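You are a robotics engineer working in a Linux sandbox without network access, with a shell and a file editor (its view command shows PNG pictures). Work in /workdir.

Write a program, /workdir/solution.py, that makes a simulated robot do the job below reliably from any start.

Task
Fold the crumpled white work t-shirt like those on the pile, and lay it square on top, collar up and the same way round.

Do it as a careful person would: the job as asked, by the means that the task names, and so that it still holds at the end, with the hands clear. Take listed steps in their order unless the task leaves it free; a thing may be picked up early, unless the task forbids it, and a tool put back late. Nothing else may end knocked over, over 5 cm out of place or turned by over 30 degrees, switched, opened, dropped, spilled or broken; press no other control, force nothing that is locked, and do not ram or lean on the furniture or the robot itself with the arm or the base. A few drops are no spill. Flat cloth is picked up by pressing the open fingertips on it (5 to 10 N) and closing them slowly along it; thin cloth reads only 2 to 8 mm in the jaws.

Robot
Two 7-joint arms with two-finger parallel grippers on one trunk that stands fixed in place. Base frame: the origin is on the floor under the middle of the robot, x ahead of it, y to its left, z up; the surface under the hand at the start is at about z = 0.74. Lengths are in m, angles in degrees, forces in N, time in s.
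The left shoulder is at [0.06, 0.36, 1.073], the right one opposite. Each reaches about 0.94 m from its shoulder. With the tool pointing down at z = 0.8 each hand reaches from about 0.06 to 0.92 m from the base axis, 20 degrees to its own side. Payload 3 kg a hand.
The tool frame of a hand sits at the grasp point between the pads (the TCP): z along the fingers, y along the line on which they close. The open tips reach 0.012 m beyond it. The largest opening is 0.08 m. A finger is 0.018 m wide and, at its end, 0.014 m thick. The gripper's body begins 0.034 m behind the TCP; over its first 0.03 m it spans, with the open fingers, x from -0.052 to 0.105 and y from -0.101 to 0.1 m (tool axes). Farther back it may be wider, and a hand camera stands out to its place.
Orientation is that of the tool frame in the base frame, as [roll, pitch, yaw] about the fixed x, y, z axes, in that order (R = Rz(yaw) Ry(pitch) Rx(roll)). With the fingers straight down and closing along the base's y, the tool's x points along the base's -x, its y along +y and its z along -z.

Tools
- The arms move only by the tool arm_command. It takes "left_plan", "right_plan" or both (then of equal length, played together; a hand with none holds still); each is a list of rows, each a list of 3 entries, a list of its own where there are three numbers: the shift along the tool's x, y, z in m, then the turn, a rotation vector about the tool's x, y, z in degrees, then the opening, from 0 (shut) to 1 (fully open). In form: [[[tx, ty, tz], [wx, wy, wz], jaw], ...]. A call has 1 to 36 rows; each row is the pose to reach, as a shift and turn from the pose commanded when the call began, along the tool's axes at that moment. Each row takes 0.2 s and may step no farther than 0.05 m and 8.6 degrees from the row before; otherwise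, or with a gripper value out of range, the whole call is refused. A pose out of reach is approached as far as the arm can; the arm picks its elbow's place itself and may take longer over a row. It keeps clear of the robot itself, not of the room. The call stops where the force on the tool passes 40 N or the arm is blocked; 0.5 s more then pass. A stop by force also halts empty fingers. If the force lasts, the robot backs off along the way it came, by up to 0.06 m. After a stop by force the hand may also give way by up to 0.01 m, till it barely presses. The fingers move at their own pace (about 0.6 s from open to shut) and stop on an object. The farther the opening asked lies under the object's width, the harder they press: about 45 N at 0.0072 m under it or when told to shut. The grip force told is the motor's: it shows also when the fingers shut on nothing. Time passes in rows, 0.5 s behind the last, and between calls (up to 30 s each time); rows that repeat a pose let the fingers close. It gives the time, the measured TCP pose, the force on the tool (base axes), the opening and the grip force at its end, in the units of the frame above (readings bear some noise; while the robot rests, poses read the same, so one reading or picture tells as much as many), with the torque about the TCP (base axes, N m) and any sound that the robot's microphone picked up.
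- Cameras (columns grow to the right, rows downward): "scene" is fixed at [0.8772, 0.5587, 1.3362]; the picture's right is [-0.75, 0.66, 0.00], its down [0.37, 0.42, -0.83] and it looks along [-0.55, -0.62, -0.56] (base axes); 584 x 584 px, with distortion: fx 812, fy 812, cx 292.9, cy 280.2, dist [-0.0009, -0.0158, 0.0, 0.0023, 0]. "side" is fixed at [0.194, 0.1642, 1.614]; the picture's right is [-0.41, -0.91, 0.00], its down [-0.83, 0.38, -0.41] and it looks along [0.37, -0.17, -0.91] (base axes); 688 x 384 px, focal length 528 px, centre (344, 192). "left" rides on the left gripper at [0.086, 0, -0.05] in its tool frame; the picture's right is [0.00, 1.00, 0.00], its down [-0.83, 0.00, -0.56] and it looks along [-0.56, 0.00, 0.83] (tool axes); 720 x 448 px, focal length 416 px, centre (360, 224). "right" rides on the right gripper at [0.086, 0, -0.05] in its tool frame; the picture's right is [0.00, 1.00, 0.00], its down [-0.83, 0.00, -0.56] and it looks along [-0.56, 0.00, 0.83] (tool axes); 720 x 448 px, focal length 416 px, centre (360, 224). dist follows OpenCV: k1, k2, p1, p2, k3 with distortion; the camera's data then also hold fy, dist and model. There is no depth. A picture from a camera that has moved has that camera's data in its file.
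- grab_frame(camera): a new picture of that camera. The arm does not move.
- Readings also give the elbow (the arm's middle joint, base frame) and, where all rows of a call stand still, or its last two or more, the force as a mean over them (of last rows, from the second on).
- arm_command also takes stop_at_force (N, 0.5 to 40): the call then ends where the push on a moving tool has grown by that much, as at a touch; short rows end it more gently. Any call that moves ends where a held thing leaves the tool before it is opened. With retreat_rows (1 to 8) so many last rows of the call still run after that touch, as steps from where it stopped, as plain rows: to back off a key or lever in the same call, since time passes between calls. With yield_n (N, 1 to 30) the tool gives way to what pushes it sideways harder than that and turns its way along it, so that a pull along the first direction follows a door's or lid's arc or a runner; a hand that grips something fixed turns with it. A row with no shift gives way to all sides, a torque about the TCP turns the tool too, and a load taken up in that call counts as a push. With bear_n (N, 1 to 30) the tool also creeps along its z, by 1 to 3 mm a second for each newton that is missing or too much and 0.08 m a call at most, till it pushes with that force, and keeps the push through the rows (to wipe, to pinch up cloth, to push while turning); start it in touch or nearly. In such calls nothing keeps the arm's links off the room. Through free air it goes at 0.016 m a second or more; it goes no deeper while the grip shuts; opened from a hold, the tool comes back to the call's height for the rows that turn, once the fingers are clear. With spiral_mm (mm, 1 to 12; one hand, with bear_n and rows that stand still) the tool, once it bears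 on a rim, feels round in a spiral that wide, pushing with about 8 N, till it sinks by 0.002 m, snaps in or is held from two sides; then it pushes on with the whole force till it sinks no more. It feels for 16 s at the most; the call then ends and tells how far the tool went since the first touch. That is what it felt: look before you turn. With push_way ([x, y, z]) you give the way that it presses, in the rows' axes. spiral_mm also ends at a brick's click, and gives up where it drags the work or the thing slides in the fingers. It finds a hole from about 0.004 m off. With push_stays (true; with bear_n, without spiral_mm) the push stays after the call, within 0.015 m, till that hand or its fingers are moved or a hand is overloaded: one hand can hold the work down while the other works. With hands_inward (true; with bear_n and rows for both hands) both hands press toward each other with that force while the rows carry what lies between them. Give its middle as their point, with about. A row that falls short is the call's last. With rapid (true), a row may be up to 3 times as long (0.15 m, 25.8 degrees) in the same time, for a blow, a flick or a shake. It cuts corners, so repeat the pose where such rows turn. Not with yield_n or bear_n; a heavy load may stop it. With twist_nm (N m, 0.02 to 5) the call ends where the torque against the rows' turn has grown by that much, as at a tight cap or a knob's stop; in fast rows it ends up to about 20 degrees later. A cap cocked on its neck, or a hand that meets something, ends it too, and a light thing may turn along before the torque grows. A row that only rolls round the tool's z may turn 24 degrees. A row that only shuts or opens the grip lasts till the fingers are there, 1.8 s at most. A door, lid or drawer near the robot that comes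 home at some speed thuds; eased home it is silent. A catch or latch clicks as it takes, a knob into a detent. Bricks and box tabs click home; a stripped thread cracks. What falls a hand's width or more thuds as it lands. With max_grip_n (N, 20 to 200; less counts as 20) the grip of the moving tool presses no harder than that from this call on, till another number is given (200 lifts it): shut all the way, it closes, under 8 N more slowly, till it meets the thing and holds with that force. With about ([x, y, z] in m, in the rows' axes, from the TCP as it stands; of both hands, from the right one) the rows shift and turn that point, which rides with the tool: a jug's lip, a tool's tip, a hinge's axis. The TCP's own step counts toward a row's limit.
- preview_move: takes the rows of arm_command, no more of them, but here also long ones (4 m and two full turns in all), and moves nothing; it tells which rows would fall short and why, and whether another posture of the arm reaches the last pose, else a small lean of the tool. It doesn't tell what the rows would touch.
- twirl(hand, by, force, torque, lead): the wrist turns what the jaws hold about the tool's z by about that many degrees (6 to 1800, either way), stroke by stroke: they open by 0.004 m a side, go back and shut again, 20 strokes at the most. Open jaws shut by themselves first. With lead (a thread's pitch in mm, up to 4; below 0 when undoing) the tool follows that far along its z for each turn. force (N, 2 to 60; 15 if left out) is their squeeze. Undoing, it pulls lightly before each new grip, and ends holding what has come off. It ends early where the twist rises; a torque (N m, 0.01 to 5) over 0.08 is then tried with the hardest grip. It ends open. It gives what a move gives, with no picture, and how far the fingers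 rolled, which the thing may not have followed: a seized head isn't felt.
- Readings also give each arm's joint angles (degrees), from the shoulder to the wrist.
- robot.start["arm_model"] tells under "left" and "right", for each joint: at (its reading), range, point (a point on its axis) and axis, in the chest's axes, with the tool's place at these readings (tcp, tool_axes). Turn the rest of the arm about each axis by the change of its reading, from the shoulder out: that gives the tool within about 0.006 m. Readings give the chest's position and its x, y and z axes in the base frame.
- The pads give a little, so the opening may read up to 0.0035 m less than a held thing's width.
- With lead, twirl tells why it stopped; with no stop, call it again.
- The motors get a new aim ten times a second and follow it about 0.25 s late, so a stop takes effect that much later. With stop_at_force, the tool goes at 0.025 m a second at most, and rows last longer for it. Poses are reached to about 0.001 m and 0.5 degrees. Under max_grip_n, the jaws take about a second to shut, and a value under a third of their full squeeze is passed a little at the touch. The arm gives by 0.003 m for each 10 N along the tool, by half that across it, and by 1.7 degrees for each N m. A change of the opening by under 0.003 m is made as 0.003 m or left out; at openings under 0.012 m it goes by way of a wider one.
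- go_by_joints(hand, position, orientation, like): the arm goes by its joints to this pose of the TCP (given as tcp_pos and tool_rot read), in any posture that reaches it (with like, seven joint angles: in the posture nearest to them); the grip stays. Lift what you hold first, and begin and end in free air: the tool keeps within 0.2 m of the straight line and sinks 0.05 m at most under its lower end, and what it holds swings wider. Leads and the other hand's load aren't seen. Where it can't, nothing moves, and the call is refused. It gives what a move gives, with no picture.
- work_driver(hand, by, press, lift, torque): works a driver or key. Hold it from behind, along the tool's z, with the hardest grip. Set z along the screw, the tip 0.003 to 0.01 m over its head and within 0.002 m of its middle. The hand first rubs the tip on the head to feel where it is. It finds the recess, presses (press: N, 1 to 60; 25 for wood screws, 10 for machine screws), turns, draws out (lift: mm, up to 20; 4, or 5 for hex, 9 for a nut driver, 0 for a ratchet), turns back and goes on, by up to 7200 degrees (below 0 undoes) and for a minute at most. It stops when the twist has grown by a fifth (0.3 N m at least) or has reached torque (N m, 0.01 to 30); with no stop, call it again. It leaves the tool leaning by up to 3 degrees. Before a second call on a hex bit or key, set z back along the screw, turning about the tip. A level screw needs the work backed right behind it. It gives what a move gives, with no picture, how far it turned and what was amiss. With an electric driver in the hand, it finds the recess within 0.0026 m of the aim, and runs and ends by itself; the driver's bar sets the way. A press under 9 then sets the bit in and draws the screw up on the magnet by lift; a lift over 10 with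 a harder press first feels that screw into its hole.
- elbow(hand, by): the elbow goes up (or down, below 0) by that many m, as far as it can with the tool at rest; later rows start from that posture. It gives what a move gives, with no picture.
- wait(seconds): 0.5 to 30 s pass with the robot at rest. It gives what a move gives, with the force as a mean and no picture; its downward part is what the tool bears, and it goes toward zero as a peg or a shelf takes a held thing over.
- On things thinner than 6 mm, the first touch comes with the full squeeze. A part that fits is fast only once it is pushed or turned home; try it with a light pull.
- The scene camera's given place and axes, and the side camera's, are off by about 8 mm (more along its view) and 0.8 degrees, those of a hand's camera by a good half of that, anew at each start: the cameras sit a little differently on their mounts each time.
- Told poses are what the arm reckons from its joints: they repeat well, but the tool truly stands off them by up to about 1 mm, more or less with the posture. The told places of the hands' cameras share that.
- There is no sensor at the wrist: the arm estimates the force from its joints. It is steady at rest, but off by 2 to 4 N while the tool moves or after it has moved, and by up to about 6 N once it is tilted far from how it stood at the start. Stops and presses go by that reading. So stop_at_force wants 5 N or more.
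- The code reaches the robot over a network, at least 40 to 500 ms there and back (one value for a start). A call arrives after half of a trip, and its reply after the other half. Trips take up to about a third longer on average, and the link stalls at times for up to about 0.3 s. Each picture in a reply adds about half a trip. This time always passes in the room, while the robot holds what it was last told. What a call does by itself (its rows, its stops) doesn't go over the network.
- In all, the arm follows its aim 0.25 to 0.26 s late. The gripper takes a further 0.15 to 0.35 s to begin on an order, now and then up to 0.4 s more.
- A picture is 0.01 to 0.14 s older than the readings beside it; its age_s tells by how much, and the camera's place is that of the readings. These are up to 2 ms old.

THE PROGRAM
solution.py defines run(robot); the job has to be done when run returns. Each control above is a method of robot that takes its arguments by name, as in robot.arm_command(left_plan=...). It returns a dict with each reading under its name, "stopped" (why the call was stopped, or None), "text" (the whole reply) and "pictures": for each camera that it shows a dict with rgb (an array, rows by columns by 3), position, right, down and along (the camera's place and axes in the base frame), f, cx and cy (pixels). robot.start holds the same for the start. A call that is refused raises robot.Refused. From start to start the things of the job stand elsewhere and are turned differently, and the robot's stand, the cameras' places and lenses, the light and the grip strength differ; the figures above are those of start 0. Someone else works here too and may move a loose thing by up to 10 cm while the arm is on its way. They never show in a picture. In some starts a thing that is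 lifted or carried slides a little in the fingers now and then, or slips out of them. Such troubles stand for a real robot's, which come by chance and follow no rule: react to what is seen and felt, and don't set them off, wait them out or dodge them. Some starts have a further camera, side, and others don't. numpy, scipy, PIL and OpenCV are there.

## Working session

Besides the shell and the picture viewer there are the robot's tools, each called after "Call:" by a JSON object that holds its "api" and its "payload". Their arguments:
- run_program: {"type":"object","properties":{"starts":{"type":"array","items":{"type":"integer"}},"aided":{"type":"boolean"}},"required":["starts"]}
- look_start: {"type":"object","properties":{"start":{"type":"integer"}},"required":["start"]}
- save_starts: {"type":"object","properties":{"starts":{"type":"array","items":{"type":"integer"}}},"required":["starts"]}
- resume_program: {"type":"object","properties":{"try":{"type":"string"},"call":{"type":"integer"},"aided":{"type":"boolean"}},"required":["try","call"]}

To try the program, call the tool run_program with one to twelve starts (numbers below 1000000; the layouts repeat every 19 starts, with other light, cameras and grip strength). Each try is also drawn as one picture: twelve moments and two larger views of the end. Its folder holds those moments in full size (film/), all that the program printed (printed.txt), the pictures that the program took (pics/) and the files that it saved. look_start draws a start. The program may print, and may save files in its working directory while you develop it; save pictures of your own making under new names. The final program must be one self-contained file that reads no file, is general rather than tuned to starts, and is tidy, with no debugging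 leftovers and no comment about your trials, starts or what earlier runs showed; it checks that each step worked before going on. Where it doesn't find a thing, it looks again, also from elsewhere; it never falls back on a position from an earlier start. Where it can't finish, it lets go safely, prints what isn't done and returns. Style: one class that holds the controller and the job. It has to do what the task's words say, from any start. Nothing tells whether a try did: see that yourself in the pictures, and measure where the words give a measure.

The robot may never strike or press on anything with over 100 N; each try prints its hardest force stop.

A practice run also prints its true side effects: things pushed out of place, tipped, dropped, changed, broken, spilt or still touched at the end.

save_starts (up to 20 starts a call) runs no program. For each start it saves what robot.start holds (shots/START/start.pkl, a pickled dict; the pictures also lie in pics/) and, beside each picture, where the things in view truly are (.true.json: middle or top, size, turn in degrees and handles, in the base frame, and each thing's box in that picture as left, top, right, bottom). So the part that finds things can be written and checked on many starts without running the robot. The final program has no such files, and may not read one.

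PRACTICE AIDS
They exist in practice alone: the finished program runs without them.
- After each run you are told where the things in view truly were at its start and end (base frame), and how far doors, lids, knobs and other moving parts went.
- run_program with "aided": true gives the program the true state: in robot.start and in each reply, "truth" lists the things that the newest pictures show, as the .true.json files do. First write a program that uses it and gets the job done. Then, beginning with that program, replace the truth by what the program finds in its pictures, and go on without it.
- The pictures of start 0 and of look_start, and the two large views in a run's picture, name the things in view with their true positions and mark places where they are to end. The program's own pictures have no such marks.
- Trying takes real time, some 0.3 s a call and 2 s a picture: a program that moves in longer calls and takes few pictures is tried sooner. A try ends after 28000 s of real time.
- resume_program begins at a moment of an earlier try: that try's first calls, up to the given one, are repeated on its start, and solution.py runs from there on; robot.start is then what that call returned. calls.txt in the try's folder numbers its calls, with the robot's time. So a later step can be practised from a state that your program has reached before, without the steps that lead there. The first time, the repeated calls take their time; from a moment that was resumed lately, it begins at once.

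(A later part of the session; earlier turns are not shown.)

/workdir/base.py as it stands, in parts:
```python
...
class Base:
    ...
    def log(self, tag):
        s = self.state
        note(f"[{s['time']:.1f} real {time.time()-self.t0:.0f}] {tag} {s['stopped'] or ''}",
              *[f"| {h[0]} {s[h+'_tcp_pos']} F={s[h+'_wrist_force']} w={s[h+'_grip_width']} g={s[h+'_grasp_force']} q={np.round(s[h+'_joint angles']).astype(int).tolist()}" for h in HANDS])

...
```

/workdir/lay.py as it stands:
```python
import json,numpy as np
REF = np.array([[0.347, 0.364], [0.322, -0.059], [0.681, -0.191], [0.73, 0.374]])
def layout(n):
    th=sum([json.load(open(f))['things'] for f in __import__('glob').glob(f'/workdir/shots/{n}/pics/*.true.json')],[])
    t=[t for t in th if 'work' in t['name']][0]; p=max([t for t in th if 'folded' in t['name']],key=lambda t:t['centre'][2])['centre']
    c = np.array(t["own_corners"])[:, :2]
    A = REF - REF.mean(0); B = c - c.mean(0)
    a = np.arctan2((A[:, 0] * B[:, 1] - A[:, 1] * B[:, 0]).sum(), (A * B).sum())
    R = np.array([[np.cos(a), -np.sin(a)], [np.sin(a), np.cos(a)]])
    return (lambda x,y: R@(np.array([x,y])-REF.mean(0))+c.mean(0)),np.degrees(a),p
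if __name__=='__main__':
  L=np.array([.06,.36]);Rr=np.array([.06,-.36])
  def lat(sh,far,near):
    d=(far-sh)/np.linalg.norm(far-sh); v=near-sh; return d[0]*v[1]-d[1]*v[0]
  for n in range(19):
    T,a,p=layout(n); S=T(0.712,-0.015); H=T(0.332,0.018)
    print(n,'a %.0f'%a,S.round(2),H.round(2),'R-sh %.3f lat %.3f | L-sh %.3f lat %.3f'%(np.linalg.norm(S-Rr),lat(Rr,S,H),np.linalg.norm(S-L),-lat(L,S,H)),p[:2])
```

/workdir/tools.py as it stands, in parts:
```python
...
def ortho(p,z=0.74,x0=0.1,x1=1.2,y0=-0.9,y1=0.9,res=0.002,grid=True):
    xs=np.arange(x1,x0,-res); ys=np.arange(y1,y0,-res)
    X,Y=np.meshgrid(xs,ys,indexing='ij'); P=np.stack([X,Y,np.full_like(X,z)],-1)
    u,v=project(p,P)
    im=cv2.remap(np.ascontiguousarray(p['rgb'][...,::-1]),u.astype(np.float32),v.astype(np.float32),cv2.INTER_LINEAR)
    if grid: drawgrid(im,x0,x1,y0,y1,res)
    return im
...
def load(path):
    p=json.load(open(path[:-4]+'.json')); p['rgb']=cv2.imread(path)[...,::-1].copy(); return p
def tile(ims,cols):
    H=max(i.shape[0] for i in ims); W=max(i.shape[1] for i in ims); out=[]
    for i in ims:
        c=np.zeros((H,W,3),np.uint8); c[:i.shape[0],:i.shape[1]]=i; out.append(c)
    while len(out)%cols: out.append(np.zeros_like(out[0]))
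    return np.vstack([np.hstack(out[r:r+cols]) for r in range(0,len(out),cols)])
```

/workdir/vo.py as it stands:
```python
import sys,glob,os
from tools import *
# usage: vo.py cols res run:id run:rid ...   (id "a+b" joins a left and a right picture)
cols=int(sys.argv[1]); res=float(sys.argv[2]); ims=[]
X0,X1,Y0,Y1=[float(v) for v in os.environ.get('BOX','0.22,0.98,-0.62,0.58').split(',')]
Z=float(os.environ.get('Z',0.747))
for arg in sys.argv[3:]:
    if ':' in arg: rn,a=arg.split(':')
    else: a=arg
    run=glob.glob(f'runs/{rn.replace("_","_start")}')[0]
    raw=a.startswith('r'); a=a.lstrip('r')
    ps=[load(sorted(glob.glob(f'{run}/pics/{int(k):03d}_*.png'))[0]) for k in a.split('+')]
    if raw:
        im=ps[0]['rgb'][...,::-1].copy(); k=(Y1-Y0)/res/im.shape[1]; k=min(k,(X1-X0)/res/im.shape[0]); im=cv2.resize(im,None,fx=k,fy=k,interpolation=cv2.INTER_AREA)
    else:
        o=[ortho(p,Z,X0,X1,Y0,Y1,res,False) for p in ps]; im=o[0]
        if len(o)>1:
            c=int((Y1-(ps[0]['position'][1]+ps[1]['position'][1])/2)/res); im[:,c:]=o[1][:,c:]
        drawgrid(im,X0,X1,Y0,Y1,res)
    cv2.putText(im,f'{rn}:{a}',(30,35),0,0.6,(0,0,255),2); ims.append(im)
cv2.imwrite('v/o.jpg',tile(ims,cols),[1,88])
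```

```bash
cd /workdir; for n in 0 1 2 3 4 5 6 7 8 10 11 12; do echo "== $n" $(ls runs/007_start$n/pics | grep png | grep -v ^000 | sed 's/.png//' | tr '\n' ' '); grep -h "^span\|^strip\|SHORT" runs/007_start$n/log.txt | sed 's/np.float64//g' | cut -c1-260; done
```

```text
== 0 002_left 003_right 019_left 020_right 027_scene 030_side 031_scene 038_right 039_side 040_scene
   SHORT right [0.575, -0.144, 1.29] [0.558, -0.066, 1.286, 102.0, 0.0, 0.0, 0.0] [18.3, 5.9, 13.4, 79.4, -1.6, 94.9, -70.6]
span 0.5400471809546716
strip 15.9 len 0.653 [((0.06), (0.039), (0.22)), ((0.14), (0.022), (0.246)), ((0.22), (0.037), (0.251)), ((0.3), (0.045), (0.251)), ((0.38), (0.057), (0.251)), ((0.46), (0.05), (0.267)), ((0.54), (0.023), (0.299)), ((0.62), (0.0), (0.324))]
== 1 002_left 003_right 019_left 020_right 026_scene 029_side 030_scene 037_right 038_side 039_scene
   SHORT right [0.575, -0.144, 1.29] [0.57, -0.124, 1.29, 102.0, 0.0, 0.0, 0.0] [8.3, 2.9, 17.2, 82.7, -0.8, 94.6, -76.7]
span 0.5956382147297847
strip 15.0 len 0.674 [((0.06), (0.0), (0.265)), ((0.14), (0.003), (0.277)), ((0.22), (0.011), (0.28)), ((0.3), (0.014), (0.287)), ((0.38), (0.016), (0.292)), ((0.46), (0.017), (0.294)), ((0.54), (0.019), (0.294)), ((0.62), (0.006), (0.307))]
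   SHORT left [0.704, 0.23, 0.764] [0.704, 0.23, 0.755, -164.971, 0.0, 0.0, 0.0] [-4.4, 47.8, 16.7, 99.3, -21.9, 35.5, -139.9]
== 2 002_left 003_right 020_left 021_right 028_scene 031_side 032_scene 039_right 040_side 041_scene
   SHORT right [0.575, -0.144, 1.29] [0.566, -0.11, 1.288, 102.0, 0.0, 0.0, 0.0] [13.3, 3.3, 13.6, 82.5, -0.8, 94.2, -75.3]
span 0.5823455728782709
strip 15.4 len 0.658 [((0.06), (0.013), (0.256)), ((0.14), (0.024), (0.258)), ((0.22), (0.035), (0.26)), ((0.3), (0.043), (0.261)), ((0.38), (0.046), (0.266)), ((0.46), (0.049), (0.268)), ((0.54), (0.052), (0.266)), ((0.62), (0.0), (0.314))]
   SHORT left [0.693, 0.258, 0.764] [0.692, 0.258, 0.755, -74.624, -7.714, -2.121, 0.0] [-9.8, 48.9, 20.3, 96.9, -17.6, 45.1, -56.4]
   SHORT right [0.452, 0.194, 0.764] [0.454, 0.194, 0.755, -74.624, 7.714, 2.121, 0.0] [83.8, 54.1, -30.4, 97.0, 34.9, 32.2, 111.0]
== 3 002_left 003_right 020_left 021_right 028_scene 031_side 032_scene 039_right 040_side 041_scene
   SHORT right [0.575, -0.144, 1.29] [0.567, -0.106, 1.289, 102.0, 0.0, 0.0, 0.0] [10.4, 3.6, 16.9, 82.1, -0.7, 94.3, -75.0]
span 0.5789424675888509
strip 15.2 len 0.647 [((0.06), (0.002), (0.274)), ((0.14), (0.009), (0.259)), ((0.22), (0.016), (0.265)), ((0.3), (0.021), (0.271)), ((0.38), (0.026), (0.272)), ((0.46), (0.028), (0.276)), ((0.54), (0.027), (0.289)), ((0.62), (0.002), (0.336))]
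   SHORT left [0.296, -0.469, 0.892] [0.295, -0.469, 0.861, -90.0, 23.272, -19.545, 0.4] [62.6, 70.3, 28.8, 49.6, -59.4, 47.9, 12.8]
   SHORT right [0.295, -0.703, 0.893] [0.295, -0.703, 0.866, 90.0, 20.0, 8.0, 0.4] [-33.7, 2.5, -24.5, 151.8, 47.4, 31.1, -190.3]
   SHORT left [0.45, -0.1, 1.09] [0.296, -0.467, 0.863, -90.117, 23.361, -19.406, 0.4] [62.1, 69.3, 28.7, 51.1, -59.5, 47.6, 13.3]
   SHORT right [0.45, -0.694, 1.09] [0.326, -0.701, 0.911, 80.989, 15.77, 6.302, 0.4] [-19.9, -4.4, -35.1, 151.3, 27.5, 31.4, -159.6]
== 4 002_left 003_right 020_left 021_right 027_scene 030_side 031_scene 038_right 039_side 040_scene
span 0.6163435763974994
strip 11.6 len 0.678 [((0.06), (0.033), (0.269)), ((0.14), (0.037), (0.271)), ((0.22), (0.04), (0.276)), ((0.3), (0.042), (0.276)), ((0.38), (0.042), (0.28)), ((0.46), (0.044), (0.283)), ((0.54), (0.045), (0.287)), ((0.62), (0.015), (0.313))]
   SHORT left [0.703, 0.225, 0.765] [0.701, 0.224, 0.756, -78.366, -7.836, -1.613, 0.0] [1.0, 49.3, 11.7, 93.0, -8.1, 46.3, -62.9]
   SHORT right [0.444, 0.172, 0.764] [0.446, 0.173, 0.756, -78.366, 7.836, 1.613, 0.0] [88.5, 53.2, -34.5, 102.2, 41.3, 31.4, 109.8]
   SHORT left [0.295, -0.41, 0.812] [0.307, -0.41, 0.82, 0.0, -0.0, -8.0, 0.0] [42.2, 85.3, 70.6, 52.2, -74.7, 69.5, 92.2]
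== 5 002_left 003_right 018_left 019_right 026_scene 029_side 030_scene 037_right 038_side 039_scene
span 0.6173279669615837
strip 13.1 len 0.671 [((0.06), (0.045), (0.253)), ((0.14), (0.046), (0.262)), ((0.22), (0.05), (0.266)), ((0.3), (0.053), (0.27)), ((0.38), (0.053), (0.272)), ((0.46), (0.057), (0.27)), ((0.54), (0.059), (0.269)), ((0.62), (0.007), (0.322))]
   SHORT left [0.696, 0.234, 0.763] [0.697, 0.233, 0.755, -166.884, 0.0, 0.0, 0.0] [-8.8, 47.9, 21.0, 100.7, -26.7, 36.2, -139.3]
== 6 002_left 003_right 020_left 021_right 027_scene 030_side 031_scene 037_right 038_side 039_scene
span 0.6089830432467539
strip 12.8 len 0.667 [((0.06), (0.015), (0.264)), ((0.14), (0.013), (0.27)), ((0.22), (0.015), (0.272)), ((0.3), (0.015), (0.272)), ((0.38), (0.013), (0.273)), ((0.46), (0.011), (0.275)), ((0.54), (0.008), (0.282)), ((0.62), (0.003), (0.297))]
   SHORT left [0.683, 0.224, 0.765] [0.683, 0.224, 0.757, -167.234, 0.0, 0.0, 0.0] [-3.8, 45.0, 16.2, 104.5, -20.7, 32.8, -142.1]
== 7 002_left 003_right 019_left 020_right 027_scene 030_side 031_scene 038_right 039_side 040_scene
   SHORT right [0.575, -0.144, 1.29] [0.569, -0.119, 1.29, 102.0, 0.0, 0.0, 0.0] [11.7, 3.0, 14.1, 82.7, -0.4, 94.4, -76.6]
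span 0.5907463811587755
strip 15.3 len 0.677 [((0.06), (0.001), (0.268)), ((0.14), (0.004), (0.283)), ((0.22), (0.012), (0.285)), ((0.3), (0.017), (0.29)), ((0.38), (0.02), (0.295)), ((0.46), (0.024), (0.297)), ((0.54), (0.027), (0.299)), ((0.62), (0.014), (0.309))]
   SHORT left [0.693, 0.234, 0.765] [0.694, 0.234, 0.756, -164.745, 0.0, 0.0, 0.0] [-9.6, 47.7, 21.8, 101.4, -28.2, 36.1, -136.0]
== 8 002_left 003_right 019_left 020_right 028_scene 031_side 032_scene 039_right 040_side 041_scene
span 0.612418713684976
strip 11.3 len 0.675 [((0.06), (0.029), (0.268)), ((0.14), (0.026), (0.281)), ((0.22), (0.03), (0.281)), ((0.3), (0.031), (0.286)), ((0.38), (0.028), (0.292)), ((0.46), (0.027), (0.296)), ((0.54), (0.021), (0.302)), ((0.62), (0.01), (0.313))]
   SHORT left [0.71, 0.21, 0.764] [0.711, 0.21, 0.755, -168.69, 0.0, 0.0, 0.0] [-9.7, 51.7, 25.0, 95.3, -31.1, 40.0, -137.3]
== 10 002_left 003_right 020_left 021_right 027_scene 030_side 031_scene 038_right 039_side 040_scene
   SHORT right [0.575, -0.144, 1.29] [0.569, -0.121, 1.289, 102.0, 0.0, 0.0, 0.0] [10.2, 3.1, 15.5, 82.6, -0.7, 94.6, -76.5]
span 0.5929343931369748
strip 11.9 len 0.670 [((0.06), (0.036), (0.268)), ((0.14), (0.036), (0.277)), ((0.22), (0.039), (0.28)), ((0.3), (0.042), (0.282)), ((0.38), (0.04), (0.287)), ((0.46), (0.039), (0.29)), ((0.54), (0.035), (0.295)), ((0.62), (0.013), (0.317))]
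   SHORT left [0.706, 0.232, 0.764] [0.707, 0.231, 0.756, -168.111, 0.0, 0.0, 0.0] [-4.7, 48.0, 16.9, 99.0, -21.9, 35.5, -143.4]
   SHORT left [0.245, -0.358, 0.812] [0.271, -0.357, 0.824, -90.0, 20.0, -8.0, 0.0] [71.5, 48.7, 5.2, 85.7, -36.2, 37.7, 11.8]
   SHORT left [0.271, -0.357, 0.904] [0.27, -0.357, 0.884, -90.0, 20.0, -8.0, 0.4] [36.9, 60.1, 57.2, 83.9, -77.2, 64.5, 23.5]
== 11 002_left 003_right 020_left 021_right 028_scene 031_side 032_scene 039_right 040_side 041_scene
   SHORT right [0.575, -0.144, 1.29] [0.568, -0.115, 1.288, 102.0, 0.0, 0.0, 0.0] [14.8, 3.1, 11.3, 82.7, -0.4, 94.3, -75.8]
span 0.5872072930130273
strip 14.7 len 0.664 [((0.06), (0.017), (0.249)), ((0.14), (0.02), (0.265)), ((0.22), (0.028), (0.267)), ((0.3), (0.034), (0.273)), ((0.38), (0.039), (0.276)), ((0.46), (0.04), (0.281)), ((0.54), (0.04), (0.287)), ((0.62), (0.002), (0.325))]
   SHORT left [0.693, 0.241, 0.765] [0.692, 0.24, 0.755, -75.343, -7.74, -2.024, 0.0] [-7.5, 48.8, 19.4, 96.5, -16.4, 45.0, -56.5]
   SHORT right [0.455, 0.179, 0.763] [0.457, 0.18, 0.755, -75.343, 7.74, 2.024, 0.0] [83.0, 52.6, -29.8, 99.5, 34.6, 30.9, 110.3]
== 12 002_left 003_right 020_left 021_right 028_scene 031_side 032_scene 039_right 040_side 041_scene
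span 0.6147161718034728
strip 12.1 len 0.673 [((0.06), (0.024), (0.279)), ((0.14), (0.025), (0.286)), ((0.22), (0.029), (0.289)), ((0.3), (0.034), (0.29)), ((0.38), (0.037), (0.29)), ((0.46), (0.035), (0.295)), ((0.54), (0.034), (0.302)), ((0.62), (0.007), (0.335))]
   SHORT left [0.245, -0.427, 0.812] [0.262, -0.428, 0.824, -90.0, 20.0, -8.0, 0.0] [54.9, 73.0, 46.7, 56.5, -72.3, 63.0, 15.7]
   SHORT right [0.245, -0.661, 0.812] [0.262, -0.66, 0.823, 90.0, 20.0, 8.0, 0.0] [-15.8, 6.0, -40.2, 157.9, 63.8, 27.5, -205.7]
   SHORT left [0.262, -0.428, 0.904] [0.262, -0.428, 0.824, -90.0, 20.0, -8.0, 0.4] [54.9, 73.0, 46.6, 56.5, -72.3, 63.0, 15.7]
   SHORT right [0.262, -0.66, 0.903] [0.263, -0.66, 0.85, 90.0, 20.0, 8.0, 0.4] [-15.8, -2.2, -42.3, 160.7, 49.5, 25.7, -194.0]
   SHORT left [0.45, -0.1, 1.09] [0.262, -0.427, 0.824, -90.291, 20.029, -8.167, 0.4] [54.6, 72.6, 46.6, 57.3, -72.3, 62.9, 16.0]
   SHORT right [0.45, -0.644, 1.09] [0.3, -0.657, 0.898, 81.278, 15.567, 6.61, 0.4] [-21.6, -11.3, -33.8, 160.8, 23.2, 26.9, -156.8]
   SHORT left [0.45, 0.2, 1.24] [0.266, -0.418, 0.831, -89.749, 19.696, -8.38, 0.4] [52.2, 70.4, 47.0, 61.6, -72.3, 62.0, 17.6]
   SHORT right [0.379, -0.544, 1.29] [0.31, -0.643, 0.947, 71.122, 11.056, 5.661, 1.0] [-13.4, -23.9, -42.2, 160.2, -6.0, 36.0, -119.7]
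```

```bash
cd /workdir; cat > ids.py <<'E'
import sys,glob,os
# usage: ids.py run k starts...  -> args for vo.py: k-th (left+right) pair, or "cam:k" for k-th picture of a camera
run,k=sys.argv[1:3]; out=[]
for n in sys.argv[3:]:
    f=sorted(os.path.basename(p)[:-4] for p in glob.glob(f'runs/{run}_start{n}/pics/*.png') if '/000_' not in p)
    try:
        if ':' in k:
            c,i=k.split(':'); raw=c.startswith('R'); c=c.lstrip('R')
            out.append(f'{run}_{n}:'+('r' if raw else '')+[a[:3] for a in f if a.endswith(c)][int(i)])
        else:
            p=[(a[:3],b[:3]) for a,b in zip(f,f[1:]) if a.endswith('left') and b.endswith('right')][int(k)]
            out.append(f'{run}_{n}:{p[0]}+{p[1]}')
    except IndexError: pass
print(*out)
E
S="0 1 2 3 4 5 6 7 8 10 11 12"; BOX=0.3,0.86,-0.25,0.62 python3 vo.py 4 0.0018 $(python3 ids.py 007 1 $S); cp v/o.jpg v/a.jpg
cat > vp.py <<'E'
import sys,glob,os
from tools import *
from lay import layout
# final views centred on the pile: vp.py cols res run:id ...
cols=int(sys.argv[1]); res=float(sys.argv[2]); ims=[]
for arg in sys.argv[3:]:
    rn,a=arg.split(':'); run=glob.glob(f'runs/{rn.replace("_","_start")}')[0]; n=int(rn.split('_')[1])%19
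    px,py=(0.469,-0.494) if n==13 else layout(n)[2][:2]
    p=load(sorted(glob.glob(f'{run}/pics/{int(a):03d}_*.png'))[0]); X0,X1,Y0,Y1=px-0.25,px+0.26,py-0.22,py+0.26
    im=ortho(p,0.785,X0,X1,Y0,Y1,res,False)
    if not os.environ.get('NOBOX'): cv2.rectangle(im,(int((Y1-py-0.143)/res),int((X1-px-0.186)/res)),(int((Y1-py+0.143)/res),int((X1-px+0.186)/res)),(0,255,255),1)
    cv2.putText(im,arg,(5,20),0,0.6,(0,0,255),2); ims.append(im)
cv2.imwrite('v/o.jpg',tile(ims,cols),[1,88])
E
python3 vp.py 6 0.0015 $(python3 ids.py 007 right:-1 $S)
```

```text
(no output)
```

View /workdir/v/a.jpg

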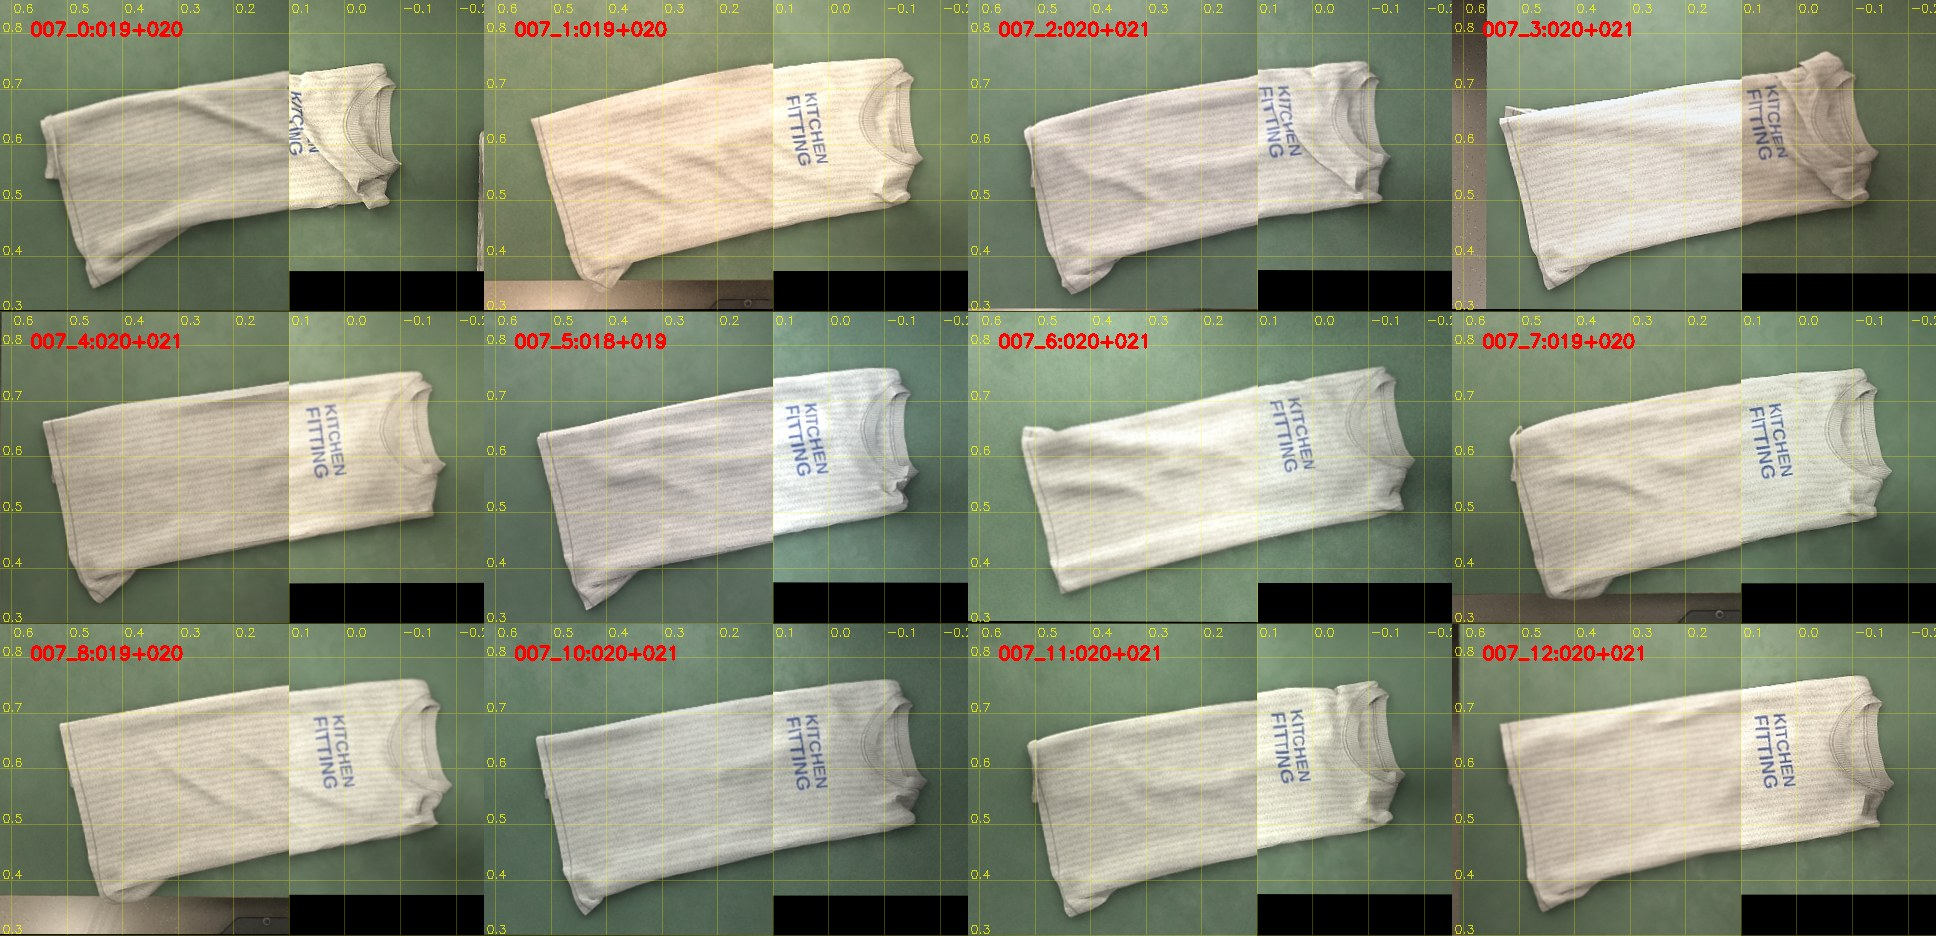

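View /workdir/v/o.jpg

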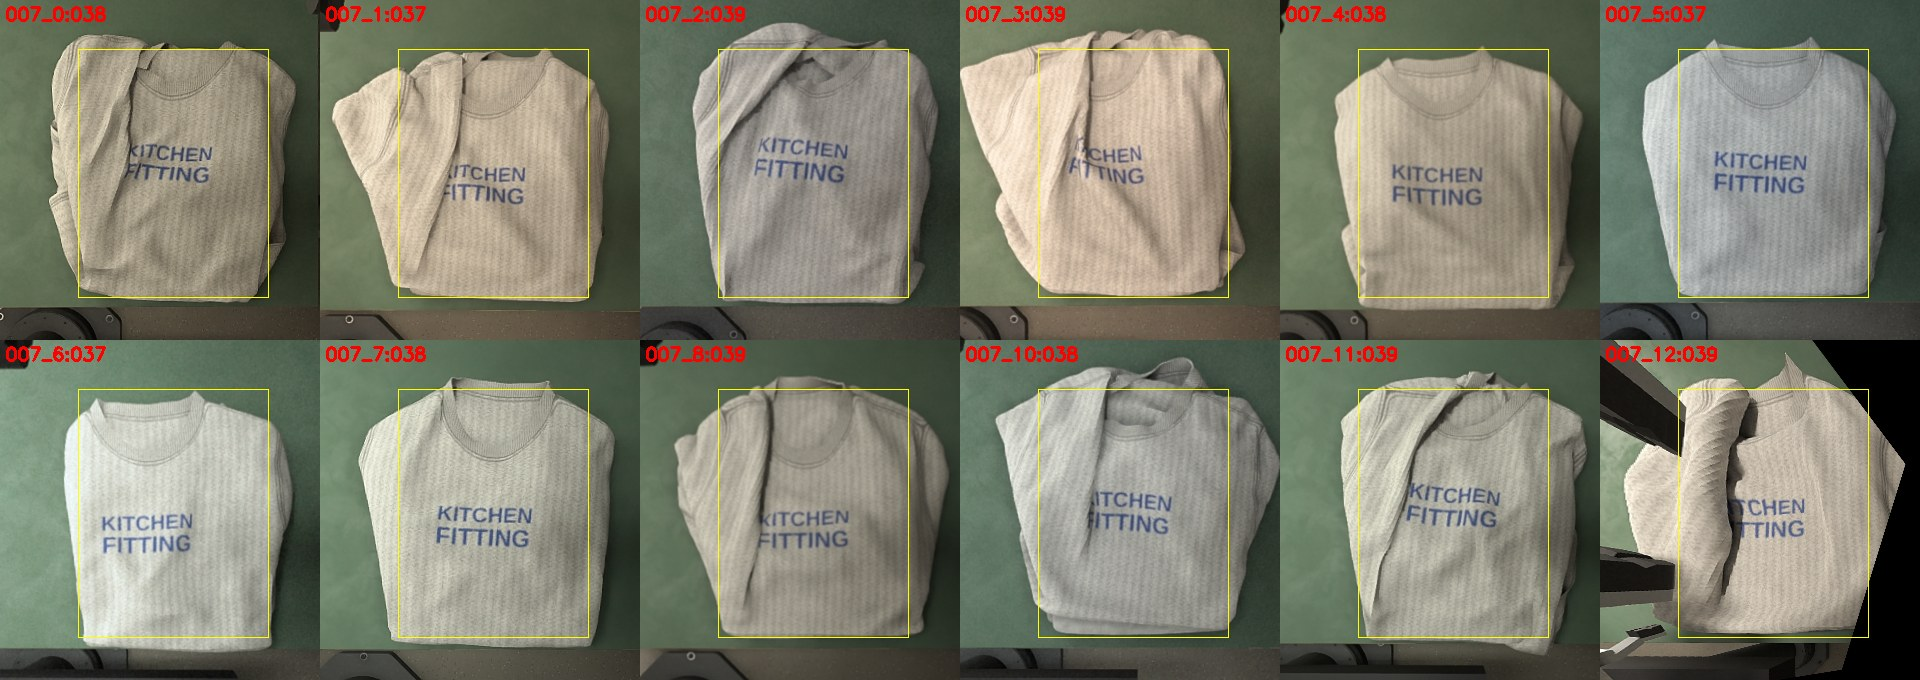

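```bash
cd /workdir; BOX=0.3,0.9,-0.25,0.35 python3 vo.py 6 0.0019 $(python3 ids.py 007 Rscene:0 0 1 4 5 6 7) $(python3 ids.py 007 Rside:0 0 1 4 5 6 7) $(python3 ids.py 007 Rscene:2 0 1 4 5 6 7); grep truth runs/007_start7/log.txt | cut -c1-420
```

```text
   truth {'centre': [0.649, 0.069, 0.752], 'corners': [[0.398, 0.289, 0.742], [0.407, -0.136, 0.742], [0.774, -0.247, 0.742], [0.794, 0.325, 0.749]], 'top_z': 0.795, 'own_corners': [[0.398, 0.289, 0.742], [0.407, -0.136, 0.742], [0.776, -0.239, 0.757], [0.78, 0.328, 0.741]], 'lies_open': 0.55, 'neck': [0.802, 0.059, 0.746]}
   truth {'centre': [0.575, 0.149, 0.747], 'corners': [[0.356, 0.456, 0.742], [0.497, -0.141, 0.751], [0.756, -0.116, 0.748], [0.656, 0.51, 0.746]], 'top_z': 0.772, 'own_corners': [[0.577, 0.522, 0.742], [0.35, 0.41, 0.695], [0.649, -0.027, 0.746], [0.528, -0.011, 0.741]], 'lies_open': 0.55, 'neck': [0.648, -0.139, 0.742]}
   truth {'centre': [0.577, 0.197, 1.026], 'corners': [[0.395, 0.195, 0.903], [0.431, 0.1, 0.887], [0.731, 0.182, 0.889], [0.742, 0.288, 0.909]], 'top_z': 1.21, 'own_corners': [[0.739, 0.243, 0.884], [0.395, 0.181, 0.9], [0.516, 0.178, 0.924], [0.609, 0.211, 0.897]], 'lies_open': 0.11, 'neck': [0.568, 0.162, 0.826]}
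   truth {'centre': [0.781, -0.348, 1.03], 'corners': [[0.736, -0.524, 0.905], [0.832, -0.516, 0.893], [0.865, -0.194, 0.891], [0.754, -0.169, 0.918]], 'top_z': 1.215, 'own_corners': [[0.811, -0.173, 0.898], [0.749, -0.529, 0.902], [0.776, -0.414, 0.926], [0.773, -0.287, 0.896]], 'lies_open': 0.11, 'neck': [0.79, -0.374, 0.825]}
   truth {'centre': [0.557, -0.435, 0.787], 'corners': [[0.38, -0.579, 0.812], [0.693, -0.629, 0.759], [0.703, -0.247, 0.746], [0.387, -0.297, 0.801]], 'top_z': 0.817, 'own_corners': [[0.659, -0.255, 0.744], [0.64, -0.586, 0.742], [0.65, -0.511, 0.783], [0.691, -0.373, 0.78]], 'lies_open': 0.37, 'neck': [0.762, -0.455, 0.783]}
```

View /workdir/v/o.jpg

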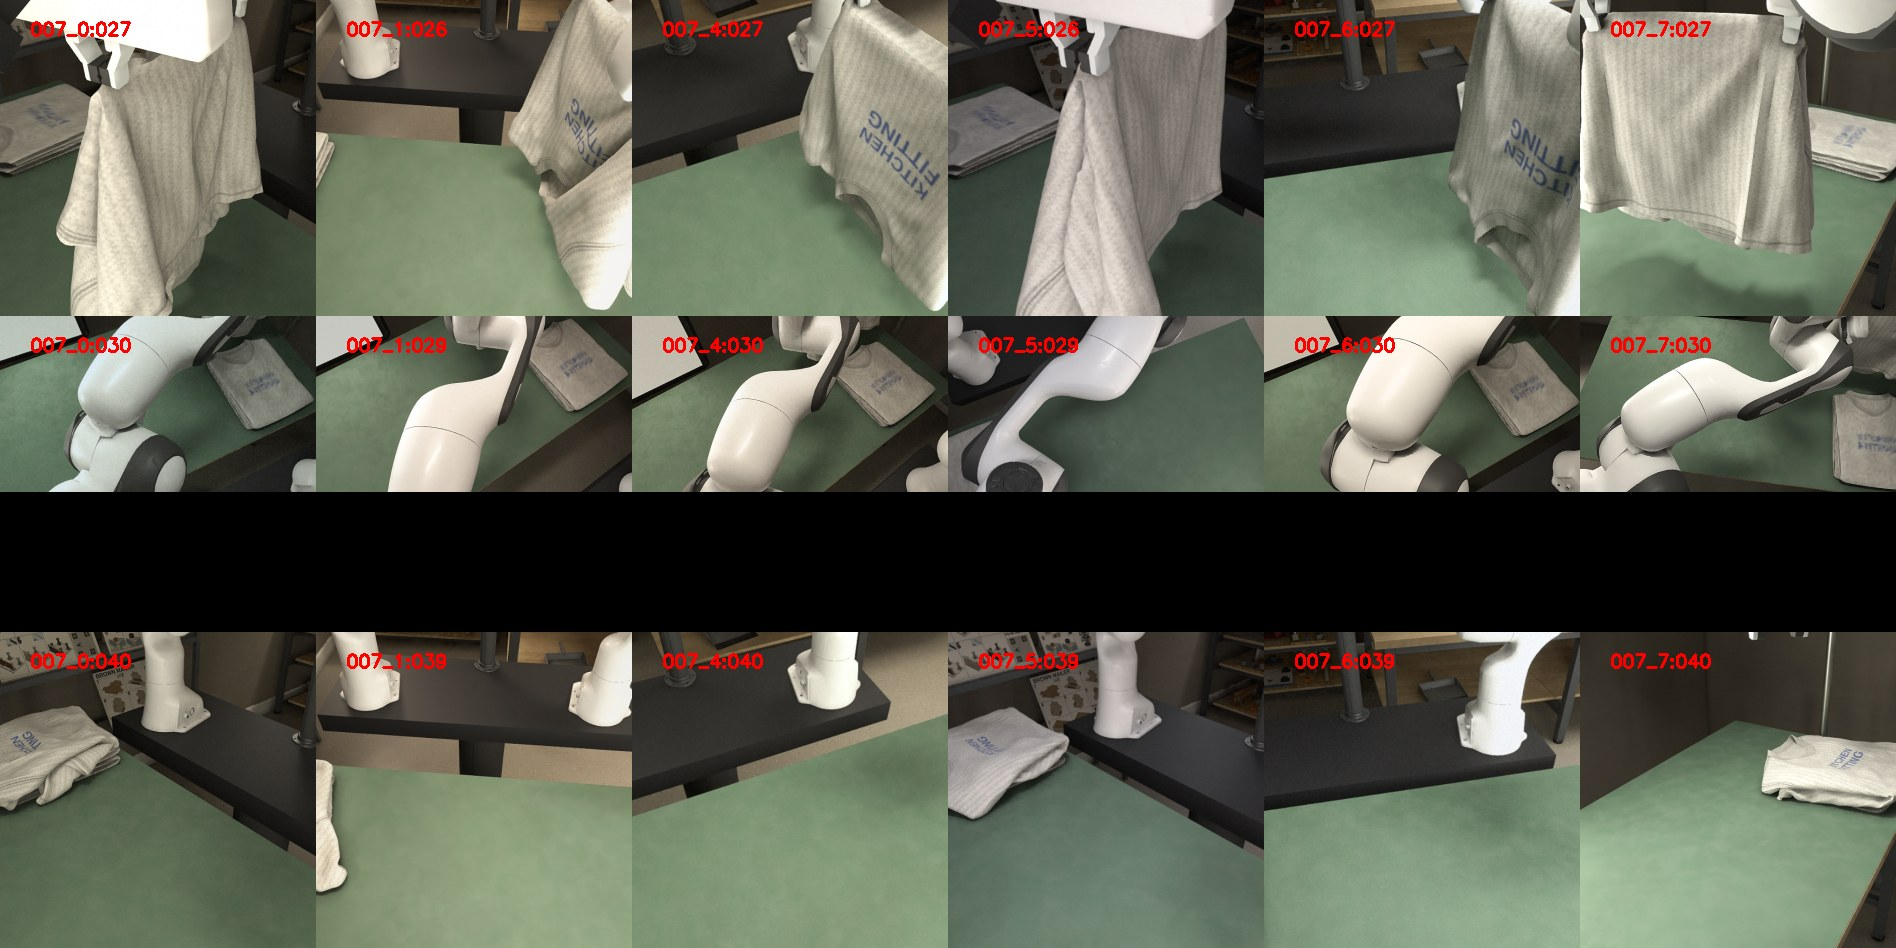

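```bash
cd /workdir; python3 - <<'E'
import re,ast,numpy as np
for n in (0,1,2,3,4,5,6,7,8,10,11,12):
    L=open(f'runs/007_start{n}/log.txt').read().split('\n')
    V=ast.literal_eval(L[0]); f=lambda t:[l for l in L if f'] {t} ' in l]
    F=lambda l:[ast.literal_eval(x) for x in re.findall(r'F=(\[.*?\])',l)]
    W=lambda l:[float(x)*1000 for x in re.findall(r' w=([\d.]+)',l)]
    v=np.array([-np.sin(.209),np.cos(.209),0]); u=np.array([v[1],-v[0],0])
    t=ast.literal_eval([l for l in L if 'truth' in l][1].split('truth')[1]); c=np.array(t['own_corners'])-[.385,.46,0]
    print(n,list(V.values()),'span',[l for l in L if l.startswith('span')][0][5:10],'T',[np.round([a@v for a in F(f(k)[-1])],1).tolist() for k in('lift','spread','shake')],'w',W(f('shake')[0]),W(f('raise')[0]),'a',(c@u).round(2).tolist(),'b',(c@v).round(2).tolist())
E
grep -h "lay\|release" runs/007_start0/log.txt runs/007_start6/log.txt runs/007_start8/log.txt | cut -c1-260; sed -n 2,12p runs/007_start7/log.txt | cut -c1-100
```

```text
0 [-0.014, 0.018, 0.0, 0, 0.015, 0, 0.55, 0] span 0.540 T [[-0.9, -1.0], [-0.3, 0.7], [-0.6, -0.1]] w [3.4, 4.2] [2.2, 3.6] a [0.17, -0.03, 0.12, 0.02] b [0.05, 0.01, -0.51, -0.48]
1 [-0.014, 0.018, 0.03, 20, 0.015, 0, 0.55, 20] span 0.595 T [[-0.5, 1.3], [-5.0, 4.3], [-3.5, 3.7]] w [4.8999999999999995, 4.6] [2.4, 3.5] a [0.16, -0.05, 0.17, 0.05] b [0.0, -0.05, -0.53, -0.51]
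2 [-0.014, 0.018, 0.0, 0, 0.008, 90, 0.55, 0] span 0.582 T [[-0.5, -1.7], [-2.5, 0.8], [-1.1, -0.2]] w [4.0, 4.3] [2.2, 4.0] a [0.16, -0.04, 0.16, 0.01] b [0.02, -0.01, -0.53, -0.5]
3 [-0.014, 0.018, 0.03, 0, 0.022, 0, 0.55, 20] span 0.578 T [[-1.6, 1.0], [-3.3, 3.4], [-1.3, 1.4]] w [3.6, 4.3] [2.2, 2.9] a [0.21, -0.03, 0.16, 0.06] b [0.02, -0.0, -0.53, -0.5]
4 [-0.014, 0.018, 0.015, 20, 0.008, 90, 0.55, 0] span 0.616 T [[-0.7, 1.0], [-3.5, 4.7], [-1.7, 2.1]] w [5.3, 3.9] [4.2, 3.6] a [0.19, -0.04, 0.15, 0.04] b [0.02, -0.02, -0.52, -0.49]
5 [-0.005, 0.018, 0.015, 0, 0.01, 0, 0.55, 20] span 0.617 T [[-1.0, -0.1], [-4.8, 2.1], [-1.0, 0.7]] w [3.7, 3.8] [3.4, 4.8999999999999995] a [0.21, -0.05, 0.15, 0.03] b [0.01, -0.01, -0.53, -0.51]
6 [-0.022, 0.018, 0.0, 20, 0.015, 0, 0.8, 0] span 0.608 T [[-0.0, 1.4], [-4.2, 2.5], [-2.7, 3.7]] w [3.1, 3.7] [8.200000000000001, 6.8] a [0.17, 0.01, 0.15, 0.04] b [0.01, -0.0, -0.54, -0.5]
7 [-0.014, 0.03, 0.015, 0, 0.02, 0, 0.8, 20] span 0.590 T [[-1.5, 0.3], [-3.2, 4.3], [-3.1, 2.8]] w [3.8, 4.2] [3.8, 6.1000000000000005] a [0.2, -0.04, 0.16, 0.04] b [0.02, -0.04, -0.53, -0.49]
8 [-0.014, 0.008, 0.03, 0, 0.015, 0, 0.4, 0] span 0.612 T [[-0.3, 1.2], [-4.3, 5.8], [-2.4, 3.1]] w [3.6, 4.2] [2.5, 2.1] a [0.19, -0.05, 0.16, 0.04] b [0.01, -0.03, -0.53, -0.52]
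10 [-0.014, 0.018, 0.015, 20, 0.01, 0, 0.4, 20] span 0.592 T [[-1.6, 1.2], [-5.8, 4.7], [-3.8, 1.4]] w [4.1000000000000005, 4.3] [2.5, 2.7] a [0.19, -0.02, 0.16, 0.04] b [0.02, 0.0, -0.51, -0.5]
11 [-0.014, 0.018, 0.015, 0, 0.015, 90, 0.7, 0] span 0.587 T [[-1.2, 1.6], [-4.0, 3.4], [-2.1, 1.8]] w [3.7, 4.3] [3.0, 6.7] a [0.17, -0.04, 0.15, 0.02] b [0.02, -0.01, -0.53, -0.49]
12 [-0.014, 0.018, 0.015, 0, 0.03, 0, 0.55, 20] span 0.614 T [[0.0, -0.8], [-1.4, 3.0], [-0.4, 0.9]] w [2.7, 3.6] [3.1, 2.9] a [0.2, -0.02, 0.16, 0.04] b [0.02, 0.0, -0.52, -0.5]
[33.6 real 564] lay  | l [0.385, 0.46, 0.7647] F=[1.6, -0.7, 1.7] w=0.0034 g=44.7 q=[-6, 16, -3, 162, 32, 2, -208] | r [0.497, -0.0683, 0.7655] F=[2.8, 0.5, 3.0] w=0.0042 g=45.3 q=[23, 30, 9, 130, -13, 20, -59]
[35.5 real 593] release  | l [0.3853, 0.4604, 0.8445] F=[0.4, 0.3, -0.7] w=0.0324 g=0.1 q=[7, -4, -26, 167, -7, 17, -180] | r [0.497, -0.069, 0.8453] F=[0.6, 1.2, -1.2] w=0.0321 g=0.0 q=[19, 19, 14, 132, -8, 30, -62]
[69.7 real 1022] lay  | l [0.2964, -0.2809, 0.8126] F=[0.7, -0.6, 0.3] w=0.0022 g=44.8 q=[37, 48, 35, 100, -38, 37, 1] | r [0.2952, -0.5072, 0.8128] F=[2.5, -0.7, 1.1] w=0.0036 g=42.9 q=[-8, -1, -26, 168, 13, 27, -135]
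[72.4 real 1051] release  | l [0.295, -0.2808, 0.892] F=[-0.8, -1.0, 0.4] w=0.0322 g=0.0 q=[34, 40, 40, 101, -32, 43, -2] | r [0.2959, -0.5067, 0.8923] F=[-1.1, -0.8, -0.6] w=0.0316 g=0.0 q=[-14, -21, -24, 168, -4, 45, -122]
[34.0 real 566] lay  | l [0.385, 0.4599, 0.7656] F=[-0.7, -2.6, 2.5] w=0.0031 g=30.3 q=[-33, 23, 15, 169, 8, -26, -195] | r [0.5124, -0.1358, 0.7652] F=[2.6, 2.7, 4.6] w=0.0037 g=30.2 q=[44, 32, -19, 143, -17, -13, -55]
[37.1 real 595] release  | l [0.3846, 0.4606, 0.8447] F=[-0.6, -0.2, 1.1] w=0.032 g=0.0 q=[-51, 0, 19, 171, -51, -7, -149] | r [0.5127, -0.136, 0.8441] F=[1.8, 0.7, 1.2] w=0.032 g=0.0 q=[44, 17, -20, 147, -19, -2, -57]
[68.0 real 1044] lay  | l [0.2477, -0.2705, 0.8102] F=[1.2, 1.3, 0.2] w=0.0078 g=12.7 q=[52, 40, 22, 107, -24, 28, -2] | r [0.2448, -0.518, 0.8123] F=[2.7, -1.8, 0.3] w=0.0068 g=8.0 q=[22, -5, -67, 169, 1, 36, -135]
[70.9 real 1083] release  | l [0.2466, -0.2699, 0.8898] F=[-0.6, -0.3, -0.2] w=0.0316 g=0.0 q=[48, 31, 26, 109, -19, 36, -5] | r [0.2456, -0.5168, 0.8918] F=[1.5, -1.7, -1.6] w=0.032 g=0.0 q=[1, -30, -52, 168, -21, 58, -116]
[37.5 real 584] lay  | l [0.3856, 0.4593, 0.7653] F=[1.0, -1.5, -1.2] w=0.0036 g=36.1 q=[-9, 16, -2, 163, 23, 2, -202] | r [0.513, -0.1385, 0.7654] F=[-0.8, 2.8, -0.8] w=0.0042 g=35.6 q=[17, 28, 8, 134, -12, 18, -67]
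[39.4 real 612] release  | l [0.3851, 0.4602, 0.8447] F=[-0.1, 0.1, -0.4] w=0.0315 g=0.0 q=[4, -4, -23, 167, -6, 17, -181] | r [0.5122, -0.139, 0.8444] F=[-0.7, 0.2, -2.4] w=0.0323 g=0.1 q=[13, 16, 12, 137, -7, 28, -71]
[72.8 real 1038] lay  | l [0.3962, -0.3113, 0.8122] F=[1.6, -0.8, -0.7] w=0.0023 g=7.0 q=[46, 54, 22, 80, -20, 42, -18] | r [0.3956, -0.5766, 0.8122] F=[-0.4, 0.5, -2.4] w=0.0021 g=36.4 q=[-12, 11, -19, 152, 26, 24, -145]
[75.0 real 1060] release  | l [0.3948, -0.3113, 0.8924] F=[0.6, -1.7, -2.0] w=0.0323 g=0.1 q=[44, 47, 24, 82, -18, 49, -18] | r [0.3943, -0.5764, 0.8924] F=[-1.1, -0.2, -1.1] w=0.0321 g=0.0 q=[-11, -4, -24, 153, 8, 36, -131]
[2.4 real 2] survey  | l [0.4996, 0.2503, 1.4006] F=[0.4, -0.7, 0.2] w=0.0802 g=0.2 q=[6, 6, 7, 57, 
   truth {'centre': [0.649, 0.069, 0.752], 'corners': [[0.398, 0.289, 0.742], [0.407, -0.136, 0.742]
[6.0 real 9] over  | l [0.4124, -0.0462, 0.8424] F=[-0.3, -0.6, -0.3] w=0.0441 g=0.1 q=[28, 22, 20, 
[7.4 real 24] down  | l [0.4121, -0.0462, 0.7582] F=[-0.1, -0.5, 0.4] w=0.0441 g=0.0 q=[32, 34, 14, 
[16.6 real 203] pinch  | l [0.4124, -0.047, 0.7545] F=[-1.2, 0.6, 8.6] w=0.0061 g=6.0 q=[33, 34, 14,
[21.4 real 300] lift  | l [0.4431, 0.4734, 1.3012] F=[-1.0, -1.7, -2.3] w=0.0038 g=43.2 q=[13, -28, 
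   SHORT right [0.575, -0.144, 1.29] [0.569, -0.119, 1.29, 102.0, 0.0, 0.0, 0.0] [11.7, 3.0, 14.1, 8
[25.5 real 367] spread stopped in row 6 (right hand): the force on the tool changed by as much as wa
span 0.5907463811587755
[27.9 real 409] shake  | l [0.3946, 0.4642, 1.3062] F=[-1.0, -3.4, -1.9] w=0.0038 g=42.9 q=[12, -36,
[29.3 real 434] back  | l [0.4095, 0.4648, 1.3039] F=[0.6, -3.0, -2.3] w=0.0038 g=42.7 q=[13, -34, -
```

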